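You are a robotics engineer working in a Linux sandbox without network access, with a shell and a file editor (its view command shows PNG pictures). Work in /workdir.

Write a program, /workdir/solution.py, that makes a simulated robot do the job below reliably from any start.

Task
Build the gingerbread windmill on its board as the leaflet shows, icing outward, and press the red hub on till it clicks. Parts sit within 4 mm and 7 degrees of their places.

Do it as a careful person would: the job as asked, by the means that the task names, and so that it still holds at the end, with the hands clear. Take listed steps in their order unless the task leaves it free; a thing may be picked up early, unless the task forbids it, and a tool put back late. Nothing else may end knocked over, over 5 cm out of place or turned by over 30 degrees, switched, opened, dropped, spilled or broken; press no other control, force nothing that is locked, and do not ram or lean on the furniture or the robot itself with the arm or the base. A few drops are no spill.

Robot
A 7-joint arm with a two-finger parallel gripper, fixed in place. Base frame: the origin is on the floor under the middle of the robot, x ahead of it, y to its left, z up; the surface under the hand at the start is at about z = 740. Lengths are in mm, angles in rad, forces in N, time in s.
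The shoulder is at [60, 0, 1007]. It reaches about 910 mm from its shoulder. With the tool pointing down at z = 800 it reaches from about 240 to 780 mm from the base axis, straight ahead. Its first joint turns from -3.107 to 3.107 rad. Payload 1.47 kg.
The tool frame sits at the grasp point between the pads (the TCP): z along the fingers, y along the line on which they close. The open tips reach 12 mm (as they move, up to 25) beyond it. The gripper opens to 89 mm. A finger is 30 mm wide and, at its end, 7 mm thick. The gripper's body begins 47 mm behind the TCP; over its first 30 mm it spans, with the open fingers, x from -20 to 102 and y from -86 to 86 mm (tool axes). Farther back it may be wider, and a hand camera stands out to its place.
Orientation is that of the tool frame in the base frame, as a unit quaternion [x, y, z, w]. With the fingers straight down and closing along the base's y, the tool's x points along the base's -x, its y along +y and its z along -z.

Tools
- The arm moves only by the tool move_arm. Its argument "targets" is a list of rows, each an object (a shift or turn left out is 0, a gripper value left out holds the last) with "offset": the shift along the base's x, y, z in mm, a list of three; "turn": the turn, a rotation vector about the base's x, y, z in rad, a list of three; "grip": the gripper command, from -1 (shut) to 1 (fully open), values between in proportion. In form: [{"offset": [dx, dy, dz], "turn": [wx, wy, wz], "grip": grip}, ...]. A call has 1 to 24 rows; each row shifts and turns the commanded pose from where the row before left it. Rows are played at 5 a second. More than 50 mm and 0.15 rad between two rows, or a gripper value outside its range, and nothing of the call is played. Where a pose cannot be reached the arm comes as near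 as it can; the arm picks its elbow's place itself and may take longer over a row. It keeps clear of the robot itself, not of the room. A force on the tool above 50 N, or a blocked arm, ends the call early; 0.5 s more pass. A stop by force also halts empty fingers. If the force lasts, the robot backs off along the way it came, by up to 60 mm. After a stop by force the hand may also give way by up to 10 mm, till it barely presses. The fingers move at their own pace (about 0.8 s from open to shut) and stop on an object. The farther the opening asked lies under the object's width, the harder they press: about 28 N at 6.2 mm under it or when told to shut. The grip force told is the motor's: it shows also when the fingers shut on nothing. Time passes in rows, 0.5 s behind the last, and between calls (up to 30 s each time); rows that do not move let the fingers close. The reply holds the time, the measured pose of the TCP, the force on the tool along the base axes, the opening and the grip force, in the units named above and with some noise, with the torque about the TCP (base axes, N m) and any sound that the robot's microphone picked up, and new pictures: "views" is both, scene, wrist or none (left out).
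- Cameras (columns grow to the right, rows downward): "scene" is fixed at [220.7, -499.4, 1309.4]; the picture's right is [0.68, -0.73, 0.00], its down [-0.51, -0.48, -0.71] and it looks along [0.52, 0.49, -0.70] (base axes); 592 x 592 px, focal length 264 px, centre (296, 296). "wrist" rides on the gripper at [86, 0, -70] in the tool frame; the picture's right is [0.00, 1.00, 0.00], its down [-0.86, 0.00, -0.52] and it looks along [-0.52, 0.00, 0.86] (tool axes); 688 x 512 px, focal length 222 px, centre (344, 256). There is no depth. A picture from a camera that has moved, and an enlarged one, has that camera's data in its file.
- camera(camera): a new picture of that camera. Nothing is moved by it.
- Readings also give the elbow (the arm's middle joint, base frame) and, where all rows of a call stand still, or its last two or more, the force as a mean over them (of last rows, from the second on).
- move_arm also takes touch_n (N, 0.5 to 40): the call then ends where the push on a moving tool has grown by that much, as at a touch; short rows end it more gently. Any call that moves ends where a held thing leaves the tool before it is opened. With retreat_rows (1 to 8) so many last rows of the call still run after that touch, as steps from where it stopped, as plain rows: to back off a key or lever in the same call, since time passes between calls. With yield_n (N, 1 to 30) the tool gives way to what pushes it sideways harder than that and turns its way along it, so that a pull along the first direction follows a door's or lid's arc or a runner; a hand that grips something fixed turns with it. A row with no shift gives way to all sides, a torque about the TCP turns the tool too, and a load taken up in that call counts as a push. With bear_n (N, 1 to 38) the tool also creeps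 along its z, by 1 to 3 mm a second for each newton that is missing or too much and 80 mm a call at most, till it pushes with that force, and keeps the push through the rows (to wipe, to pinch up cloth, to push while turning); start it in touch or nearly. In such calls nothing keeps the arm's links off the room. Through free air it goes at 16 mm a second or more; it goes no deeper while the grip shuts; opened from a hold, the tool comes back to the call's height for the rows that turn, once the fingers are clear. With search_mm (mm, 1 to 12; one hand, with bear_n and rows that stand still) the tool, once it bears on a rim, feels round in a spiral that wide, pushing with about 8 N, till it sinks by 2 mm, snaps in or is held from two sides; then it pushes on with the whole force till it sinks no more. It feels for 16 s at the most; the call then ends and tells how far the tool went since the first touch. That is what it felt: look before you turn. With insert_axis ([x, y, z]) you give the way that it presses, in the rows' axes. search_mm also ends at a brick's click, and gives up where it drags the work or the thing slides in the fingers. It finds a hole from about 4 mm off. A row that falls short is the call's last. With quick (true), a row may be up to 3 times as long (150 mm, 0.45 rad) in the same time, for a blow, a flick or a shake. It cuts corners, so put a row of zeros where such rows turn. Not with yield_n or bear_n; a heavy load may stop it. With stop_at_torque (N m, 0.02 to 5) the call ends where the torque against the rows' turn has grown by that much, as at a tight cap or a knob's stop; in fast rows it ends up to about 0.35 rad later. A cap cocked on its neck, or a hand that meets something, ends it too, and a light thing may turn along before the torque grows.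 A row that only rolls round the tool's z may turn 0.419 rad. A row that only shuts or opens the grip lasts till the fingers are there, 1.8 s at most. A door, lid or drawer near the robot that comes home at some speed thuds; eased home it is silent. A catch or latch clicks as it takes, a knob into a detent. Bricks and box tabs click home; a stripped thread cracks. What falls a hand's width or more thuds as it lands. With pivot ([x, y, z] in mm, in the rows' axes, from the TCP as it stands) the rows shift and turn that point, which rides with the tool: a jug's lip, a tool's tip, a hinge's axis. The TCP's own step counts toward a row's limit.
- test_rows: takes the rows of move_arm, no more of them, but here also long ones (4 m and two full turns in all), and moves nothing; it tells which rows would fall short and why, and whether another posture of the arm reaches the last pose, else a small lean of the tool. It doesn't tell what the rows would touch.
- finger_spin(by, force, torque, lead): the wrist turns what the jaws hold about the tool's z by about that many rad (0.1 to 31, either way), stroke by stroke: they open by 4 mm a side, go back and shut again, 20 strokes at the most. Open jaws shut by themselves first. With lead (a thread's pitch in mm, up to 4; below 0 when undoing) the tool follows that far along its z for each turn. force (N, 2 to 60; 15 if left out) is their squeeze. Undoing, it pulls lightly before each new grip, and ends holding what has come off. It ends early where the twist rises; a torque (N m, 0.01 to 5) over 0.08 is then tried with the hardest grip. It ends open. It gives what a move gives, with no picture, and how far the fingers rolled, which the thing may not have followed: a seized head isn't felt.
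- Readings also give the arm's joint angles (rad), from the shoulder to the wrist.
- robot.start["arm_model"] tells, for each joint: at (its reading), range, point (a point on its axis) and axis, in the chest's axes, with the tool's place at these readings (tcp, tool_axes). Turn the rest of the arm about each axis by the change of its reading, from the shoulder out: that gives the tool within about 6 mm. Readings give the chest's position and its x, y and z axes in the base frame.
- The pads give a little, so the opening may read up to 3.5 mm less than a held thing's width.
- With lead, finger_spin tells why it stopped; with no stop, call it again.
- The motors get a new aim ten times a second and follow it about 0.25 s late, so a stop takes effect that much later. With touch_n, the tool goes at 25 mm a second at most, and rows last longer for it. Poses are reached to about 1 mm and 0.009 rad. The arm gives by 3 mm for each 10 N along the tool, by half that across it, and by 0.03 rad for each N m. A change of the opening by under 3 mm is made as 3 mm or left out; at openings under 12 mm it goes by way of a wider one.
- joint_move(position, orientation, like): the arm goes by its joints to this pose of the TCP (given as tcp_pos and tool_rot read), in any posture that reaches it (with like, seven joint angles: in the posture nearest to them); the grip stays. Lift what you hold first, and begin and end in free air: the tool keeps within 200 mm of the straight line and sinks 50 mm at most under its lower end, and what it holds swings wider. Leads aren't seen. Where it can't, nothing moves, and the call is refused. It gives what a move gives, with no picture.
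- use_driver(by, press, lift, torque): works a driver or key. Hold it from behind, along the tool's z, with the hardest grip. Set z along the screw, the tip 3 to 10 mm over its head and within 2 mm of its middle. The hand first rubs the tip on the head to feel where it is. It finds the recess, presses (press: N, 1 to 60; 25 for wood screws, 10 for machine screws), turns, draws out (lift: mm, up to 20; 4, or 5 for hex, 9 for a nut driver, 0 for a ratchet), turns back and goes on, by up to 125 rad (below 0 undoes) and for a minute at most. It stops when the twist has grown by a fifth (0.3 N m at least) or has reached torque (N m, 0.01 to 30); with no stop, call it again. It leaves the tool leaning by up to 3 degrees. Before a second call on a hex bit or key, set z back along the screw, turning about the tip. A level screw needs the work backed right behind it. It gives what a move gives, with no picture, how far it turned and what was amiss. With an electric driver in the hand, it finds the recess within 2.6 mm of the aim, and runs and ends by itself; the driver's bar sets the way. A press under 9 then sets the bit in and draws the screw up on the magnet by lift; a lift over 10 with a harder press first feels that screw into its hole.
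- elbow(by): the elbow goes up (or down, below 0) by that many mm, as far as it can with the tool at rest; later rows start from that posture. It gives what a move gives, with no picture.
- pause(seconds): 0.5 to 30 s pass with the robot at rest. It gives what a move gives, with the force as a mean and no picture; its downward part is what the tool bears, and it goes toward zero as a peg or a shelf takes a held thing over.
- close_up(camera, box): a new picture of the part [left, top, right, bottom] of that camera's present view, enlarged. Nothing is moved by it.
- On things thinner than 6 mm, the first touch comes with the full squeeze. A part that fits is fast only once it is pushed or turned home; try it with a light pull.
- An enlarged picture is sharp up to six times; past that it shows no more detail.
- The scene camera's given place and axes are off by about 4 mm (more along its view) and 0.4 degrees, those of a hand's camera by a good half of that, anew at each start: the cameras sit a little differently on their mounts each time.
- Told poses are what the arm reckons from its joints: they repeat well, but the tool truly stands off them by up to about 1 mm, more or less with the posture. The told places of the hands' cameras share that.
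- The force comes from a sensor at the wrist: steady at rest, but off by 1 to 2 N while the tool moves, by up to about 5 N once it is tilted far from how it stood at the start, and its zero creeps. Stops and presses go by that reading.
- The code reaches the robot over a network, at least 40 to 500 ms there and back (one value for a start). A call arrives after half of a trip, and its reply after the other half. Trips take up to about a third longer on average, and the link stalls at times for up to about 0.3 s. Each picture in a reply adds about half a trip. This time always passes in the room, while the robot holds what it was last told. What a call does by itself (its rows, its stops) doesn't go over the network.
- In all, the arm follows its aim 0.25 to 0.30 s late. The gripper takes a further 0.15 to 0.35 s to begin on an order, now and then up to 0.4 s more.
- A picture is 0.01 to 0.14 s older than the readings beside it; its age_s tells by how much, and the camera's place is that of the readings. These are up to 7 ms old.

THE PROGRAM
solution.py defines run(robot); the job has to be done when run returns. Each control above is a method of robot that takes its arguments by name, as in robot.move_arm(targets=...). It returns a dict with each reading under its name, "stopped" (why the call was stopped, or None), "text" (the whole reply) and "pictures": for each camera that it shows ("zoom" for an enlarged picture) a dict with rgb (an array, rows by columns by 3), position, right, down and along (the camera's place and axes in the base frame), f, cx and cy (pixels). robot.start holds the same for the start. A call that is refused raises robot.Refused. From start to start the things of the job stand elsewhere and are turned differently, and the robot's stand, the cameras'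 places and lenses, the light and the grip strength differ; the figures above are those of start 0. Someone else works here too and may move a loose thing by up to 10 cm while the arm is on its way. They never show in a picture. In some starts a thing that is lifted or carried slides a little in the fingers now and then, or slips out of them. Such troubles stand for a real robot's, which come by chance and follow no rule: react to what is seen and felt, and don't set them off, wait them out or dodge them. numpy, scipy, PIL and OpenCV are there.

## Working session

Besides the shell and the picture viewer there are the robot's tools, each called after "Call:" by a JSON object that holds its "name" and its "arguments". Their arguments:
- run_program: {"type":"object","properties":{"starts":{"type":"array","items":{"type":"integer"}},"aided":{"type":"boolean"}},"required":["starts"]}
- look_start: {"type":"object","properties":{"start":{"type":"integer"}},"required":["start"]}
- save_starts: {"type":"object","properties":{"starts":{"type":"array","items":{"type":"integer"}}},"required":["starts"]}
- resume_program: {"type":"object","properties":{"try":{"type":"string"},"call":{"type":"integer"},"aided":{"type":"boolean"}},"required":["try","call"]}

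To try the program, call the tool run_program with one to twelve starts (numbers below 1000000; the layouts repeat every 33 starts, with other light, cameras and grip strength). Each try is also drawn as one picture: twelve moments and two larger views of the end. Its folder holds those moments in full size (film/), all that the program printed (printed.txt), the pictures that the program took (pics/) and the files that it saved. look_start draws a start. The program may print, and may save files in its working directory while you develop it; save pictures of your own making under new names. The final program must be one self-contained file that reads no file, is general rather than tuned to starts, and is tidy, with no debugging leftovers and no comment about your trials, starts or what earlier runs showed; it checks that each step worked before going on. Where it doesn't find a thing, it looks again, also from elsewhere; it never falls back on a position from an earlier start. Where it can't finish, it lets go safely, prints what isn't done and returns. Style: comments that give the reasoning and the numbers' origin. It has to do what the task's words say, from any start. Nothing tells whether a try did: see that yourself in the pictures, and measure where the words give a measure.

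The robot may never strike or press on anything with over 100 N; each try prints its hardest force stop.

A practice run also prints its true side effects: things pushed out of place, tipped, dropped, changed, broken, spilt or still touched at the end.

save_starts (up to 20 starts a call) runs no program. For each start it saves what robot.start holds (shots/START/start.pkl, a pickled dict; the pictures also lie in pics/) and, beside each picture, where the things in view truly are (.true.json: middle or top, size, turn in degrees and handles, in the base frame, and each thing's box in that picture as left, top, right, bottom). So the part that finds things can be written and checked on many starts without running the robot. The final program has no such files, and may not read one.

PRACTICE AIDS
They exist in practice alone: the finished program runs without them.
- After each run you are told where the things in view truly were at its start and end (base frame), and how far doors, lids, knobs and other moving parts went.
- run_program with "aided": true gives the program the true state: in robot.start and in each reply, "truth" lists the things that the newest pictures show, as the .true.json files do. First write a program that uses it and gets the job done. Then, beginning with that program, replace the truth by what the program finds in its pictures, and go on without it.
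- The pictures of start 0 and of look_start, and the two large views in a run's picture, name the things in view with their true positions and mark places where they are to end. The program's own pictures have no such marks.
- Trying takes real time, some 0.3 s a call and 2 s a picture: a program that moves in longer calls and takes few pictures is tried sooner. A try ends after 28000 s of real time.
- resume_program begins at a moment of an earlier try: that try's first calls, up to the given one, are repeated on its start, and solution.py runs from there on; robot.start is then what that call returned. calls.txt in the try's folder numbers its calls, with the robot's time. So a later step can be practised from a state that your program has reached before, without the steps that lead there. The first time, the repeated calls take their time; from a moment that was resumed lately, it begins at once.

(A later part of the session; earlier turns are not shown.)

View /workdir/v/a.png

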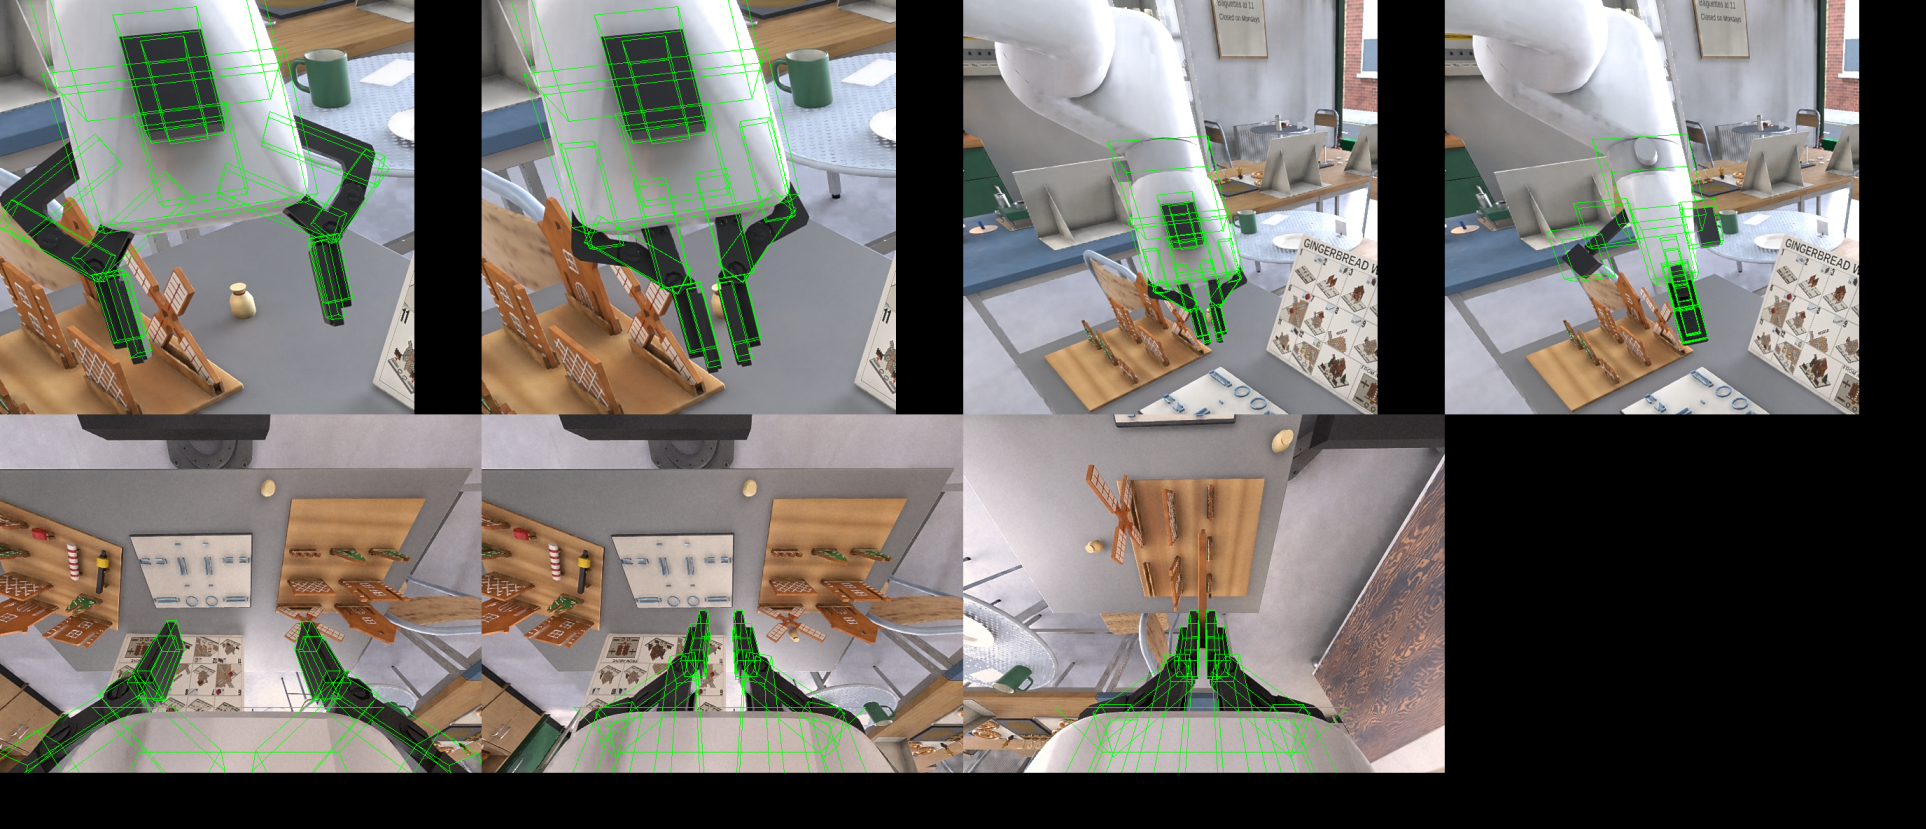

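```bash
cd /workdir && ls && wc -l src/*.py && cat src/a_math.py src/b_solid.py src/c_tint.py
```

```text
cal0.pkl
dev.py
dev2.py
dev_shapes.py
e2.py
lib.py
m1.py
m2.py
m3.py
m4.py
mont.py
pics
r1.py
runs
shots
solution.py
src
start0
t1.py
t2.py
t3.py
tl.py
v
vis.py
   82 src/a_math.py
   92 src/b_solid.py
   19 src/c_tint.py
  263 src/d_vision.py
   22 src/e1.py
  191 src/e_kit.py
  120 src/f_arm.py
  200 src/g_rig.py
  116 src/h_find.py
  127 src/i_grasp.py
   90 src/xlib.py
 1322 total
import collections
import functools
import itertools

import cv2
import numpy as np
from scipy.spatial import cKDTree
from scipy.spatial.transform import Rotation

# ------------------------------------------------------------------ geometry
# Poses are 4 x 4 matrices; lengths are in mm and angles in rad.

EX, EY, EZ = np.eye(3)
DEG = np.pi / 180


def unit(v):
    v = np.asarray(v, float)
    return v / np.linalg.norm(v, axis=-1, keepdims=True)


def pose(at=(0, 0, 0), turn=(0, 0, 0)):
    """A pose from a place and a rotation vector."""
    T = np.eye(4)
    T[:3, :3] = Rotation.from_rotvec(np.array(turn, float)).as_matrix()
    T[:3, 3] = at
    return T


def frame(at, x, z):
    """A pose with the given z axis, and its x axis as near to x as can be."""
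    z = unit(z)
    x = unit(np.asarray(x, float) - z * np.dot(x, z))
    T = np.eye(4)
    T[:3] = np.column_stack([x, np.cross(z, x), z, at])
    return T


def inv(T):
    out = np.eye(4)
    out[:3, :3] = T[:3, :3].T
    out[:3, 3] = -T[:3, :3].T @ T[:3, 3]
    return out


def apply(T, points):
    return np.asarray(points, float) @ T[:3, :3].T + T[:3, 3]


def shifted(T, by):
    """The pose moved by a vector of the frame that it is given in."""
    return pose(by) @ T


def turn_of(T):
    return Rotation.from_matrix(T[:3, :3]).as_rotvec()


def twist(T):
    """Shift and rotation vector of a (small) pose, as six numbers."""
    return np.r_[T[:3, 3], turn_of(T)]


def gap(A, B):
    """Distance and angle between two poses."""
    d = twist(inv(A) @ B)
    return np.linalg.norm(d[:3]), np.linalg.norm(d[3:])


def between(A, B, share):
    """The pose that lies a share of the straight way from A to B."""
    d = twist(inv(A) @ B) * share
    return A @ pose(d[:3], d[3:])


def heading(v):
    return np.arctan2(v[1], v[0])


def level(angle):
    return np.array([np.cos(angle), np.sin(angle), 0.0])


# -------------------------------------------------------------------- solids

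UPRIGHT = frame((0, 0, 0), EX, -EY)     # draws in x and z, with depth toward -y
FLAT = np.eye(4)                        # draws in x and y, with depth upward


class Solid:
    """Faces (to tell what hides what) and edges (to be found in pictures)."""

    def __init__(self):
        self.faces = []     # (loops, normal, stuff)
        self.edges = []     # (from, to, normal, other normal, stuff, sharp)

    def prism(self, loops, place, low, high, stuff, decor=False):
        """An outline with holes, drawn out along z of `place`. Of decor only the contour counts."""
        up = place[:3, 2]
        bottoms, tops = [], []
        for k, loop in enumerate(loops):
            loop = np.array(loop, float)
            after = np.roll(loop, -1, 0)
            if (np.sum(loop[:, 0] * after[:, 1] - loop[:, 1] * after[:, 0]) > 0) != (k == 0):
                loop = loop[::-1]
            a, b = (apply(place, np.c_[loop, np.full(len(loop), z)]) for z in (low, high))
            bottoms.append(a)
            tops.append(b)
            out = unit(np.cross(np.roll(a, -1, 0) - a, up))
            for i in range(len(loop)):
                j = (i + 1) % len(loop)
                sharp = not decor and out[i] @ out[j] < 0.95
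                self.edges += [(a[i], a[j], out[i], -up, stuff, not decor),
                               (b[i], b[j], out[i], up, stuff, not decor),
                               (a[j], b[j], out[i], out[j], stuff, sharp)]
                if not decor:
                    self.faces.append(([np.array([a[i], a[j], b[j], b[i]])], out[i], stuff))
        if not decor:
            self.faces.append((bottoms, -up, stuff))
        if not decor or len(loops[0]) > 4 or stuff != "line":
            self.faces.append((tops, up, stuff))
        return self

    def box(self, x, y, z, stuff, place=FLAT):
        return self.prism([[(x[0], y[0]), (x[1], y[0]), (x[1], y[1]), (x[0], y[1])]], place, *z, stuff)

    def lathe(self, profile, place, stuff, sides=28):
        """A turned body; the profile lists (radius, z) with the stuff to its left."""
        angles = np.arange(sides + 1) * 2 * np.pi / sides
        ring = np.c_[np.cos(angles), np.sin(angles), 0 * angles]
        mid = unit(ring[1:] + ring[:-1])
        points = [apply(place, ring * r + EZ * z) for r, z in profile]
        normals = [unit(mid * (z1 - z0) - EZ * (r1 - r0)) @ place[:3, :3].T
                   for (r0, z0), (r1, z1) in zip(profile, profile[1:])]
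        for k, n in enumerate(normals):
            a, b = points[k], points[k + 1]
            if profile[k][1] == profile[k + 1][1]:
                self.faces.append(([a, b], n[0], stuff))
            for i in range(sides):
                if profile[k][1] != profile[k + 1][1]:
                    self.faces.append(([np.array([a[i], a[i + 1], b[i + 1], b[i]])], n[i], stuff))
                    self.edges.append((a[i], b[i], n[i], n[i - 1], stuff, False))
                if profile[k][0] > 0:
                    before = normals[k - 1][i]
                    self.edges.append((a[i], a[i + 1], n[i], before, stuff, n[i] @ before < 0.5))
        return self

    def done(self):
        a, b, n, m, stuff, sharp = zip(*self.edges)
        self.a, self.b, self.n, self.m = (np.array(v) for v in (a, b, n, m))
        self.stuff = np.array([STUFFS.index(s) for s in stuff])
        self.sharp = np.array(sharp)
        self.normals = np.array([normal for _, normal, _ in self.faces])
        self.anchors = np.array([loops[0][0] for loops, _, _ in self.faces])
        self.low, self.high = self.a.min(0), self.a.max(0)
        self.middle = (self.low + self.high) / 2
        self.corners = np.array(list(itertools.product(*zip(self.low, self.high))))
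        return self

    def cloud(self):
        """Points all over the surface: 2 mm apart on edges, 6 mm (or a 30th of the size) on faces."""
        count = np.ceil(np.linalg.norm(self.b - self.a, axis=1) / 2).astype(int)
        points = [np.linspace(a, b, n + 1) for a, b, n in zip(self.a[self.sharp], self.b[self.sharp], count[self.sharp])]
        for loops, normal, _ in self.faces:
            T = frame(loops[0][0], np.cross(normal, (0.1, 0.2, 1)), normal)
            flat = [apply(inv(T), loop)[:, :2].astype(np.float32) for loop in loops]
            step = max(6, np.ptp(flat[0], axis=0).max() / 30)
            grid = itertools.product(*(np.arange(a, b, step) for a, b in zip(flat[0].min(0), flat[0].max(0))))
            inside = [(x, y, 0) for x, y in grid if sum(cv2.pointPolygonTest(f, (x, y), False) > 0 for f in flat) == 1]
            points += [loops[0], apply(T, np.reshape(inside, (-1, 3)))]
        points = np.vstack(points)
        return points[np.unique(np.round(points / 1.5), axis=0, return_index=True)[1]]


# Colours under white light, as ranges of log(R/G), log(G/B) and log(brightest channel).
TINTS = {
    "none":   ((-9, -9, 0), (9, 9, 9)),
    "bread":  ((0.38, 0.38, 3.2), (0.85, 1.10, 5.6)),
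    "line":   ((-0.10, -0.10, 4.2), (0.28, 0.35, 5.7)),
    "icing":  ((-0.08, -0.10, 4.4), (0.12, 0.18, 5.7)),
    "rail":   ((-0.45, -0.35, 3.3), (-0.10, -0.06, 5.6)),
    "green":  ((-0.95, 0.25, 3.2), (-0.25, 0.95, 5.5)),
    "red":    ((0.75, -0.45, 3.5), (2.00, 0.25, 5.6)),
    "yellow": ((0.02, 0.90, 4.0), (0.40, 2.60, 5.7)),
    "black":  ((-0.15, -0.18, 0.0), (0.25, 0.25, 4.4)),
    "sack":   ((0.05, 0.19, 4.3), (0.16, 0.36, 5.7)),
    "wood":   ((0.19, 0.25, 3.9), (0.34, 0.45, 5.6)),
    "paper":  ((-0.04, -0.02, 4.2), (0.12, 0.22, 5.7)),
    "hand":   ((-9, -9, 0), (9, 9, 9)),
}
STUFFS = list(TINTS)
TINT_LOW, TINT_HIGH = np.array(list(TINTS.values()), np.float32).transpose(1, 0, 2)
```

```bash
cd /workdir && cat src/d_vision.py src/e_kit.py
```

```text
# -------------------------------------------------------------------- vision

# The wrist camera's given place on the tool: x is the picture's right, z its line of sight.
MOUNT = frame((86, 0, -70), EY, (-0.5164, 0, 0.8563))
HAND = "hand"       # parent of all that rides with the tool


class Body:
    """A solid (or a camera's mount) with a pose in its parent's frame."""

    def __init__(self, name, solid, place, parent=None):
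        self.name, self.solid, self.place, self.parent = name, solid, place, parent

    def at(self, tool=None):
        if self.parent is None:
            return self.place
        return (tool if self.parent is HAND else self.parent.at(tool)) @ self.place

    def rides_on(self, other):
        return self is other or (isinstance(self.parent, Body) and self.parent.rides_on(other))


class View:
    """A picture, with the tool's pose and the jaws' opening when it was taken."""

    def __init__(self, picture, mount, tool, opening, white=np.ones(3)):
        self.rgb = picture["rgb"].astype(np.float32) / np.float32(white)
        self.f, self.centre = picture["f"], np.array([picture["cx"], picture["cy"]])
        self.size = np.array(self.rgb.shape[1::-1])
        self.told = frame(picture["position"], picture["right"], picture["along"])
        self.mount, self.opening = mount, opening
        # A wrist picture tells the tool's pose to more digits than the readings do.
        self.tool = self.told @ inv(MOUNT) if mount.parent is HAND else tool

    def camera(self):
        return self.mount.at(self.tool)

    def project(self, points):
        """Pixel coordinates (whole numbers are pixel middles) and depths of base-frame points."""
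        p = apply(inv(self.camera()), points)
        depth = np.maximum(p[..., 2], 1.0)
        return p[..., :2] / depth[..., None] * self.f + self.centre - 0.5, p[..., 2]

    def inside(self, pixels, depth, margin=3):
        return (depth > 15) & np.all((pixels > margin) & (pixels < self.size - 1 - margin), -1)

    def sample(self, image, pixels):
        pixels = pixels.astype(np.float32)
        return cv2.remap(image, pixels[..., 0], pixels[..., 1], cv2.INTER_LINEAR, borderMode=cv2.BORDER_REPLICATE)

    def render(self, bodies):
        """For each pixel: 1 / depth, the index of the body seen there (else -1) and its stuff."""
        near = np.zeros(self.size[::-1], np.float32)
        owner = np.full(self.size[::-1], -1, np.int16)
        stuffs = np.zeros(self.size[::-1], np.uint8)
        into_camera = inv(self.camera())
        for index, body in enumerate(bodies):
            T, solid = into_camera @ body.at(self.tool), body.solid
            corners = apply(T, solid.corners)
            if corners[:, 2].min() > 5:
                box = corners[:, :2] / corners[:, 2:] * self.f + self.centre
                if np.any(box.max(0) < 0) or np.any(box.min(0) > self.size):
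                    continue
            normals = solid.normals @ T[:3, :3].T
            offsets = np.sum(normals * apply(T, solid.anchors), 1)
            for k in np.flatnonzero(offsets < -1e-3):
                loops = [apply(T, loop) for loop in solid.faces[k][0]]
                if loops[0][:, 2].min() < 5:
                    continue
                loops = [p[:, :2] / p[:, 2:] * self.f + self.centre - 0.5 for p in loops]
                every = np.vstack(loops)
                low = np.maximum(every.min(0), 0).astype(int)
                high = np.minimum(every.max(0) + 2, self.size).astype(int)
                if np.any(high <= low):
                    continue
                mask = np.zeros((high - low)[::-1], np.uint8)
                cv2.fillPoly(mask, [np.round((p - low) * 8).astype(np.int32) for p in loops], 1, shift=3)
                u, v = ((np.arange(low[i], high[i]) + 0.5 - self.centre[i]) / self.f for i in (0, 1))
                n = normals[k] / offsets[k]
                face = np.minimum(n[0] * u + n[1] * v[:, None] + n[2], self.nearest(solid.faces[k][0][0], T))
                window = np.s_[low[1]:high[1], low[0]:high[0]]
                front = (mask > 0) & (face > near[window])
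                near[window][front] = face[front]
                owner[window][front] = index
                stuffs[window][front] = STUFFS.index(solid.faces[k][2])
        return near, owner, stuffs

    @staticmethod
    def nearest(loop, T):
        return 1 / (loop @ T[2, :3] + T[2, 3]).min()


def likeness(rgb, stuff):
    """How well colours (0 to 1) pass for a stuff; shading changes the ratios of the channels little."""
    logs = np.log(np.maximum(rgb, 0) + 6)
    tint = np.stack([logs[..., 0] - logs[..., 1], logs[..., 1] - logs[..., 2], logs.max(-1)], -1)
    low, high = TINT_LOW[stuff], TINT_HIGH[stuff]
    off = np.maximum(np.maximum(low - tint, tint - high), 0) / (0.08, 0.10, 0.25)
    return np.exp(-0.5 * np.sum(off ** 2, -1))


class Probes:
    """Points on the edges of a body that a view should show, and how to look for them."""

    def __init__(self, view, body, near, count=900):
        self.view, self.body = view, body
        solid, T = body.solid, body.at(view.tool)
        eye = apply(inv(T), view.camera()[:3, 3])
        sight = unit(eye - (solid.a + solid.b) / 2)
        facing = np.sum(solid.n * sight, 1), np.sum(solid.m * sight, 1)
        contour = (facing[0] > 0) != (facing[1] > 0)
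        crease = solid.sharp & (np.minimum(*facing) > 0.1)
        edges = np.flatnonzero(contour | crease)
        length = np.linalg.norm(solid.b - solid.a, axis=1)
        number = np.ceil(length[edges] / max(1.2, length[edges].sum() / count)).astype(int)
        edge = np.repeat(edges, number)
        share = np.concatenate([(np.arange(n) + 0.5) / n for n in number])
        span = length[edge] / np.repeat(number, number)
        local = solid.a[edge] + (solid.b - solid.a)[edge] * share[:, None]
        along = unit(solid.b - solid.a)[edge]
        # The way across the edge, square to the line of sight and pointing off the body.
        across = np.cross(along, unit(local - eye))
        slant = np.linalg.norm(across, axis=1)
        across *= np.where(np.sum(across * (solid.n + solid.m)[edge], 1) < 0, -1, 1)[:, None]
        pixels, depth = view.project(apply(T, local))
        normal = across @ (view.camera()[:3, :3].T @ T[:3, :3]).T
        normal = normal[:, :2] / (np.linalg.norm(normal[:, :2], axis=1, keepdims=True) + 1e-9)
        # A point is hidden where the picture is nearer on either side of its edge.
        sides = [view.sample(near, (pixels + normal * side)[None])[0] for side in (-2.5, 2.5)]
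        hidden = 1 / (np.minimum(*sides) + 1e-9) < depth - 1.0 - 3 * depth / view.f
        crowded = 1 / (sides[1] + 1e-9) < depth - 4.0 - 12 * depth / view.f
        keep = view.inside(pixels, depth) & ~hidden & ~crowded & (slant > 0.12)
        self.edge, self.share, self.local = edge[keep], share[keep], local[keep]
        self.pixels, self.depth, self.normal = pixels[keep], depth[keep], normal[keep]
        self.contour, self.stuff = contour[self.edge], solid.stuff[self.edge]
        self.span = (span * slant)[keep]
        self.points = apply(T, self.local)

    def gradient(self):
        """Pixels that each point moves across its edge for a millimetre along the base's axes."""
        ray = (self.pixels + 0.5 - self.view.centre) / self.view.f
        g = np.c_[self.normal, -np.sum(self.normal * ray, 1)] * (self.view.f / self.depth)[:, None]
        return g @ self.view.camera()[:3, :3].T

    def jacobian(self, free):
        """The same for small shifts and turns of each free body, in that body's own frame."""
        g, blocks = self.gradient(), []
        for body in free:
            sign = int(self.body.rides_on(body)) - int(self.view.mount.rides_on(body))
            T = body.at(self.view.tool)
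            blocks += [sign * g @ T[:3, :3], sign * np.cross(self.points - T[:3, 3], g) @ T[:3, :3]]
        return np.hstack(blocks)

    def scan(self, reach, steps=20):
        """Rate how much the picture looks like each point's edge, up to `reach` pixels to either side."""
        self.step = max(0.7, reach / steps)
        image = cv2.GaussianBlur(self.view.rgb, (0, 0), max(0.8, 0.7 * self.step))
        self.offsets = np.arange(-steps, steps + 1) * self.step
        line = np.arange(-steps - 3, steps + 4)[:, None] * self.step * self.normal[:, None] + self.pixels[:, None]
        tangent = self.normal[:, None, ::-1] * (1, -1) * max(1.5, self.step)
        colour = sum(self.view.sample(image, line + tangent * k) for k in (-1, 0, 1)) / 3
        bright = (colour[:, :-6] + colour[:, 6:]).mean(-1) / 2
        self.slope = np.linalg.norm(colour[:, 4:-2] - colour[:, 2:-4], axis=-1)
        contrast = self.slope / (bright + 25)
        stuff = self.stuff[:, None]
        inner, outer = likeness(colour[:, :-6], stuff), likeness(colour[:, 6:], stuff)
        # An icing line must be lighter than its ground; a crease has the same stuff on both sides.
        lighter = (colour[:, 2:-4] - colour[:, 4:-2])[..., 2] > 0
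        fitting = np.where(self.contour[:, None], inner * (1 - 0.45 * outer), 0.7 * inner * outer)
        fitting = np.where(stuff == STUFFS.index("line"), lighter * (0.3 + 0.7 * inner), fitting)
        padded = np.pad(self.slope, ((0, 0), (1, 1)), mode="edge")
        before, after = padded[:, :-2], padded[:, 2:]
        peak = (self.slope > before) & (self.slope > after)
        self.rating = peak * fitting * contrast ** 2 / (contrast ** 2 + 0.09 ** 2)
        self.places = self.offsets + self.step * peak * (after - before) / (2 * (2 * self.slope - before - after) + 1e-6)

    def match(self, expected, width):
        """The best edge near where each point is expected: its offset, and the trust in it (0 to 1)."""
        rating = self.rating * np.exp(-0.5 * ((self.places - expected[:, None]) / width[:, None]) ** 2)
        best = rating.argmax(1)[:, None]
        return np.take_along_axis(self.places, best, 1)[:, 0], np.take_along_axis(rating, best, 1)[:, 0]

    def score(self, expected, width):
        """How well each row of expected offsets meets the edges; `width` is in pixels."""
        spread = np.exp(-0.5 * (np.arange(-6, 7) * self.step / max(width, 0.8 * self.step)) ** 2)
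        padded = np.pad(self.rating, ((0, 0), (7, 7)))
        smooth = np.max([w * padded[:, k:k + len(self.offsets) + 2] for k, w in enumerate(spread)], 0)
        smooth[:, [0, -1]] = 0
        index = np.clip(np.round((expected - self.offsets[0]) / self.step) + 1, 0, len(self.offsets) + 1)
        return smooth[np.arange(len(smooth)), index.astype(int)] @ self.span


class Fit:
    """Moves bodies till their edges lie on those in the pictures.

    `free` gives, for each body that may move, the spread (six numbers, in its own frame) of what
    is known about its pose. `seen` are the bodies whose edges count, `hiding(view)` all that may
    stand in the way. Afterwards `support[body]` is the share of a body's contour that was found,
    `length[body]` how much of it was in sight, and `spread[body]` the doubt that is left.
    """

    def __init__(self, views, seen, free, hiding, search=True, passes=3):
        self.views, self.seen, self.free, self.hiding = views, seen, list(free), hiding
        self.sigma = np.maximum(np.concatenate([free[body] for body in self.free]), 1e-5)
        self.prior = [body.place for body in self.free]
        self.cov = np.diag(self.sigma ** 2)
        self.support = {body: 0.0 for body in seen}
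        self.length = {body: 0.0 for body in seen}
        for number in range(passes):
            if not self.look(wide=number == 0):
                break
            self.settle(self.search() if search and number == 0 else np.zeros(len(self.sigma)))
        doubt = np.sqrt(np.diag(self.cov)).reshape(-1, 6)
        self.spread = dict(zip(self.free, doubt))

    def look(self, wide):
        self.probes = []
        for view in self.views:
            near = view.render(self.seen + [b for b in self.hiding(view) if b not in self.seen])[0]
            for body in self.seen:
                probes = Probes(view, body, near)
                if len(probes.edge) >= 6:
                    probes.J = probes.jacobian(self.free)
                    doubt = np.sqrt(((probes.J * self.sigma) ** 2).sum(1))
                    probes.scan(3 * np.percentile(doubt, 75) if wide else 1.5 * view.f / np.median(probes.depth))
                    self.probes.append(probes)
        return bool(self.probes)

    def search(self, draws=1500):
        """The best of many poses drawn from the prior, then again and again round the best ones."""
        random = np.random.default_rng(0)
        tries = random.normal(size=(draws, len(self.sigma))) * self.sigma * random.uniform(0.3, 1.5, (draws, 1))
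        for narrow in (0.35, 0.2, 0.12, 0.06, 0.03):
            score = sum(p.score(tries @ p.J.T, narrow * p.offsets[-1] / 3) for p in self.probes)
            score = score / max(score.max(), 1e-6) - 0.004 * np.sum((tries / self.sigma) ** 2, 1)
            best = tries[np.argsort(-score)[:30]]
            steps = random.normal(size=tries.shape) * self.sigma * narrow * random.uniform(0.2, 1.5, (draws, 1))
            tries = np.vstack([best, (np.repeat(best, draws // 30, 0) + steps)[30:]])
        return best[0]

    def settle(self, step):
        """Weighted least squares, with ever less patience for edges that lie off."""
        moved = np.concatenate([twist(inv(T) @ body.place) for T, body in zip(self.prior, self.free)])
        for patience in (2.5, 2.0, 1.6, 1.3, 1.0, 1.0):
            normal, right = np.diag(self.sigma ** -2.0), -moved / self.sigma ** 2
            for p in self.probes:
                # An edge is good to some 0.2 mm or half a pixel, and its errors persist over some 8 mm.
                error = np.hypot(0.2 * p.view.f / p.depth, 0.5 * p.step / 0.7)
                p.found, p.trust = p.match(p.J @ step, 1.3 * patience * error)
                p.weight = p.trust * p.span / 8 / error ** 2
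                normal += (p.J.T * p.weight) @ p.J
                right += (p.J.T * p.weight) @ p.found
            step = np.linalg.solve(normal, right)
        self.cov = np.linalg.inv(normal)
        for body, d in zip(self.free, step.reshape(-1, 6)):
            body.place = body.place @ pose(d[:3], d[3:])
        for body in self.seen:
            own = [p for p in self.probes if p.body is body]
            self.length[body] = sum(p.span @ p.contour for p in own)
            found = sum((p.span * p.contour) @ np.minimum(p.trust / 0.3, 1) for p in own)
            self.support[body] = found / (self.length[body] + 1e-6)


# ------------------------------------------------------------------- the kit
# Sizes were measured on the kit's parts, to about 0.2 mm. A biscuit has its x along its
# width and its z upward from its foot, and its iced face looks toward -y.

HALF = 3.5          # half a biscuit's thickness
SLOT = 4.25         # half a slot's width; its mouth is 2 mm wider a side over the last 4 mm
RIDGE = 118.4       # height of the gables' axle holes
COLLAR, STUB, PIN = 20.75, 29.6, 40.8       # where these end, from the collar's rear face


def mirrored(half):
    return list(half) + [(-x, z) for x, z in reversed(half) if x]


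def square(half, z=0):
    return mirrored([(half, z - half), (half, z + half)])


def biscuit(*loops):
    return Solid().prism(loops, UPRIGHT, -HALF, HALF, "bread")


def coat(solid, loop, stuff, height=0.3, sides=(1, -1)):
    for side in sides:
        solid.prism([loop], UPRIGHT, *sorted((side * HALF, side * (HALF + height))), stuff, decor=True)


def pipe(solid, points, sides=(1,), stuff="line", width=1.5, overrun=0.7):
    """Piped icing along a line of points, 0.9 mm high."""
    points = np.array(points, float)
        along = unit(b - a)
        a, b, across = a - along * overrun, b + along * overrun, along[::-1] * (-1, 1) * width / 2
        coat(solid, [a - across, b - across, b + across, a + across], stuff, 0.9, sides)


def window(solid, z):
    for k in (-11, 0, 11):
        pipe(solid, [(k, z - 11), (k, z + 11)])
        pipe(solid, [(-11, z + k), (11, z + k)])


def slot(x, mouth, root):
    """Outline of a slot, from its mouth at the greater x to its mouth at the lesser x."""
    throat = mouth + 4 * np.sign(root - mouth)
    side = [(SLOT + 2, mouth), (SLOT, throat), (SLOT, root)]
    return [(x + dx, z) for dx, z in mirrored(side)]


def make_wall():
    solid = biscuit(mirrored([(55, 0), (55, 100)] + slot(36, 100, 49)))
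    window(solid, 35)
    window(solid, 72)
    for z, side in itertools.product(range(16, 90, 12), (1, -1)):
        pipe(solid, [(44 * side, z), (52 * side, z)])
    return solid


def make_gable():
    side = [(55, 0), (55, 86), (66.4, 99.5), (61.7, 104.2), (56.2, 98.2), (4.5, 150)]
    solid = biscuit(mirrored(slot(34, 0, 50.5)[::-1] + side), square(6, RIDGE))
    window(solid, 76)
    pipe(solid, [(14, 4)] + [level(a)[:2] * 14 + (0, 34) for a in np.linspace(0, np.pi, 9)] + [(-14, 4)])
    for x in (5, -5):
        pipe(solid, [(x, 4), (x, 43)])
    return solid


def make_roof():
    solid = biscuit(mirrored([(50, 0), (50, 74)]))
    for x, side in itertools.product(range(-60, 61, 20), (1, -1)):
        pipe(solid, [(side * (x + z), 37 + z) for z in (max(-31, -44 - x), min(31, 44 - x))], overrun=0)
    return solid


def make_tree(forked):
    side = [(30, 0), (30, 10), (22, 30), (27, 30), (16, 52), (20, 52)]
    half = side + [(11, 72)] + slot(0, 72, 37.4)[:3] if forked else slot(0, 0, 38.5)[2::-1] + side + [(0, 92)]
    outline = np.array(mirrored(half), float)
    solid = biscuit(outline)
    inward = unit(np.roll(outline, -1, 0) - outline)[:, ::-1] * (-1, 1)
    before = np.roll(inward, 1, 0)
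    coat(solid, outline + 1.4 * (inward + before) / (1 + np.sum(inward * before, 1))[:, None], "green")
    for (z, x, low), sign in itertools.product(((20, 25, 12), (28, 20, 20), (42, 21, 34), (63, 15, 55)), (1, -1)):
        pipe(solid, [(8 * sign, z), (x * sign, low)], (1, -1), width=1.3, overrun=0)
    return solid


def make_fence():
    solid = biscuit(mirrored([(33, 0), (33, 36), (27, 43), (21, 36), (21, 26), (15, 26), (15, 36), (9, 43),
                              (3, 36), (3, 26)]))
    for line in [[(x, 11), (x, 36)] for x in (-27, -9, 9, 27)] + [[(-30, 20.3), (30, 20.3)]]:
        pipe(solid, line, (1, -1), overrun=0)
    return solid


def make_sail():
    """The sail cross has its origin in its hole, and stands as an X."""
    turns = [pose(turn=EZ * a)[:2, :2].T for a in np.pi / 4 + np.arange(4) * np.pi / 2]
    arm = np.array(mirrored([(7, 11.4), (7, 24), (14, 28), (14, 90)]))
    solid = biscuit(np.vstack([arm @ turn for turn in turns]), square(6))
    for turn in turns:
        coat(solid, np.array(mirrored([(12, 31), (12, 88)])) @ turn, "icing")
        for line in [[(0, 16), (0, 87)]] + [[(-11, r), (11, r)] for r in (40, 53, 66, 79)]:
            pipe(solid, np.array(line) @ turn, (1, -1), "red", width=1.3, overrun=0)
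    return solid


def make_axle():
    """The axle has its origin on the collar's rear face; its tail runs along +y."""
    solid, root = Solid(), np.sqrt(2)
    for profile in ([(0, -86), (2.8, -86), (5, -82.3), (5, 0)], [(5, COLLAR), (5, STUB - 2), (3.9, STUB), (0, STUB)]):
        solid.lathe([(r * root, z) for r, z in profile], UPRIGHT @ pose(turn=EZ * np.pi / 4), "black", 4)
    solid.lathe([(0, 0), (12, 0), (12, COLLAR), (0, COLLAR)], UPRIGHT, "yellow")
    return solid.lathe([(3.9, STUB), (3.9, PIN - 1), (2.9, PIN), (0, PIN)], UPRIGHT, "black", 16)


def make_hub():
    """The hub has its origin in the mouth of its hole, which opens toward +y."""
    return Solid().lathe([(0, 10), (4.6, 10), (4.6, 0), (12, 0), (12, 14.8), (10.8, 16), (0, 16)], UPRIGHT, "red")


def make_stick():
    solid = Solid()
    ends = [-50] + [18 * k + side for k in range(-2, 3) for side in (-4, 4)] + [50]
    for k, (a, b) in enumerate(zip(ends, ends[1:])):
        solid.lathe([(0, a), (8, a), (8, b), (0, b)], UPRIGHT, "red" if k % 2 else "icing", 20)
    return solid


def make_sack():
    return Solid().lathe([(0, 0), (12.7, 0), (14.1, 3.2), (14.1, 20), (10.9, 27), (6.9, 32.7), (9.6, 38), (0, 38)],
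                         FLAT, "sack", 20)


def make_board():
    """The board has its origin in the middle of its top; the sacks' rings lie toward -y, its front."""
    solid = Solid().box((-150, 150), (-110, 110), (-13, -3.2), "black").box((-146, 146), (-106, 106), (-3.2, 0), "icing")

    def rails(x, y, angle, half_length, apart):
        for way in (angle, angle + np.pi):
            section = [(apart, 0), (apart + 4, 0), (apart + 4, 7), (apart + 1.75, 7), (apart, 4.4)]
            solid.prism([section], frame((x, y, 0), level(way + np.pi / 2), level(way)), -half_length, half_length, "rail")

    for side in (1, -1):
        for x, y, angle, pieces, half_length, stops in ((34, 30, np.pi / 2, [0], 24, 55.8),
                                                       (108, 45, 0, [-17, 17], 9, 30.8), (103, -75, 0, [0], 28, 33.8)):
            rails(side * x, y, angle + np.pi / 2, 6, stops)
            for along in pieces:
                rails(side * x + along, y, angle, half_length, 4.15)
        solid.lathe([(15.4, 0), (18.6, 0), (18.6, 4.75), (15.4, 4.75), (15.4, 0)], pose((side * 30, -82, 0)), "rail")
    return solid


SOLIDS = {name: solid.done() for name, solid in dict(
    wall=make_wall(), gable=make_gable(), roof=make_roof(), fork=make_tree(True), point=make_tree(False),
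    fence=make_fence(), sail=make_sail(), axle=make_axle(), hub=make_hub(), stick=make_stick(), sack=make_sack(),
    board=make_board()).items()}

# How the kit is packed: what each of its two trays holds, and where from the middle of the tray's top.
PACKING = (
    dict(gable=(-87.5, 127), sail=(78, 127), wall=(-74.5, 42), roof=(75.5, 42), fork=(-99.5, -43), point=(0.5, -43),
         fence=(100.5, -43)),
    dict(gable=(79.5, 127), wall=(-75.5, 127), roof=(79.5, 42), fork=(-70.5, 42), point=(99.5, -43), fence=(89.5, -123),
         hub=(17.5, -114.5), stick=(-42, -72), axle=(-112, -95.5)))
# Height and pitch of a part's origin in its rack; the axle's heavy collar tips it.
RESTING = dict(sail=(73.5, 0), hub=(16.3, 0), stick=(12.2, 0), axle=(15, 8.8 * DEG))
# Biscuits stand in grooves (half length, height), round parts lie in two cradles (their y, half gap, height).
GROOVES = dict(wall=(52, 17), gable=(52, 17), roof=(47, 17), sail=(70, 17), fork=(27, 12), point=(27, 12), fence=(30, 12))
CRADLES = dict(hub=((-12.9, -2.9), 12.5, 16), stick=((-35, 35), 8.4, 12), axle=((15, 60), 5.5, 17))


def make_tray(packing):
    solid = Solid().box((-145, 145), (-156, 156), (-8, 0), "wood")
    for kind, (x, y) in packing.items():
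        if kind in GROOVES:
            half, height = GROOVES[kind]
            for rail in ((-9, -SLOT), (SLOT, 9)):
                solid.box((-half, half), rail, (0, height), "wood", pose((x, y, 0)))
        else:
            places, inner, height = CRADLES[kind]
            for along in places:
                outline = mirrored([(inner + 2.8, 0), (inner + 2.8, height), (inner, height), (inner, 4)])
                solid.prism([outline], pose((x, y + along, 0)) @ UPRIGHT, -3, 3, "wood")
    return solid.done()


TRAYS = [make_tray(packing) for packing in PACKING]
# The leaflet has its origin under the middle of its lower edge, and leans back toward +y.
LEAFLET = Solid().box((-207, 207), (0, 2), (0, 293), "paper", pose(turn=-28.5 * DEG * EX)).done()
```

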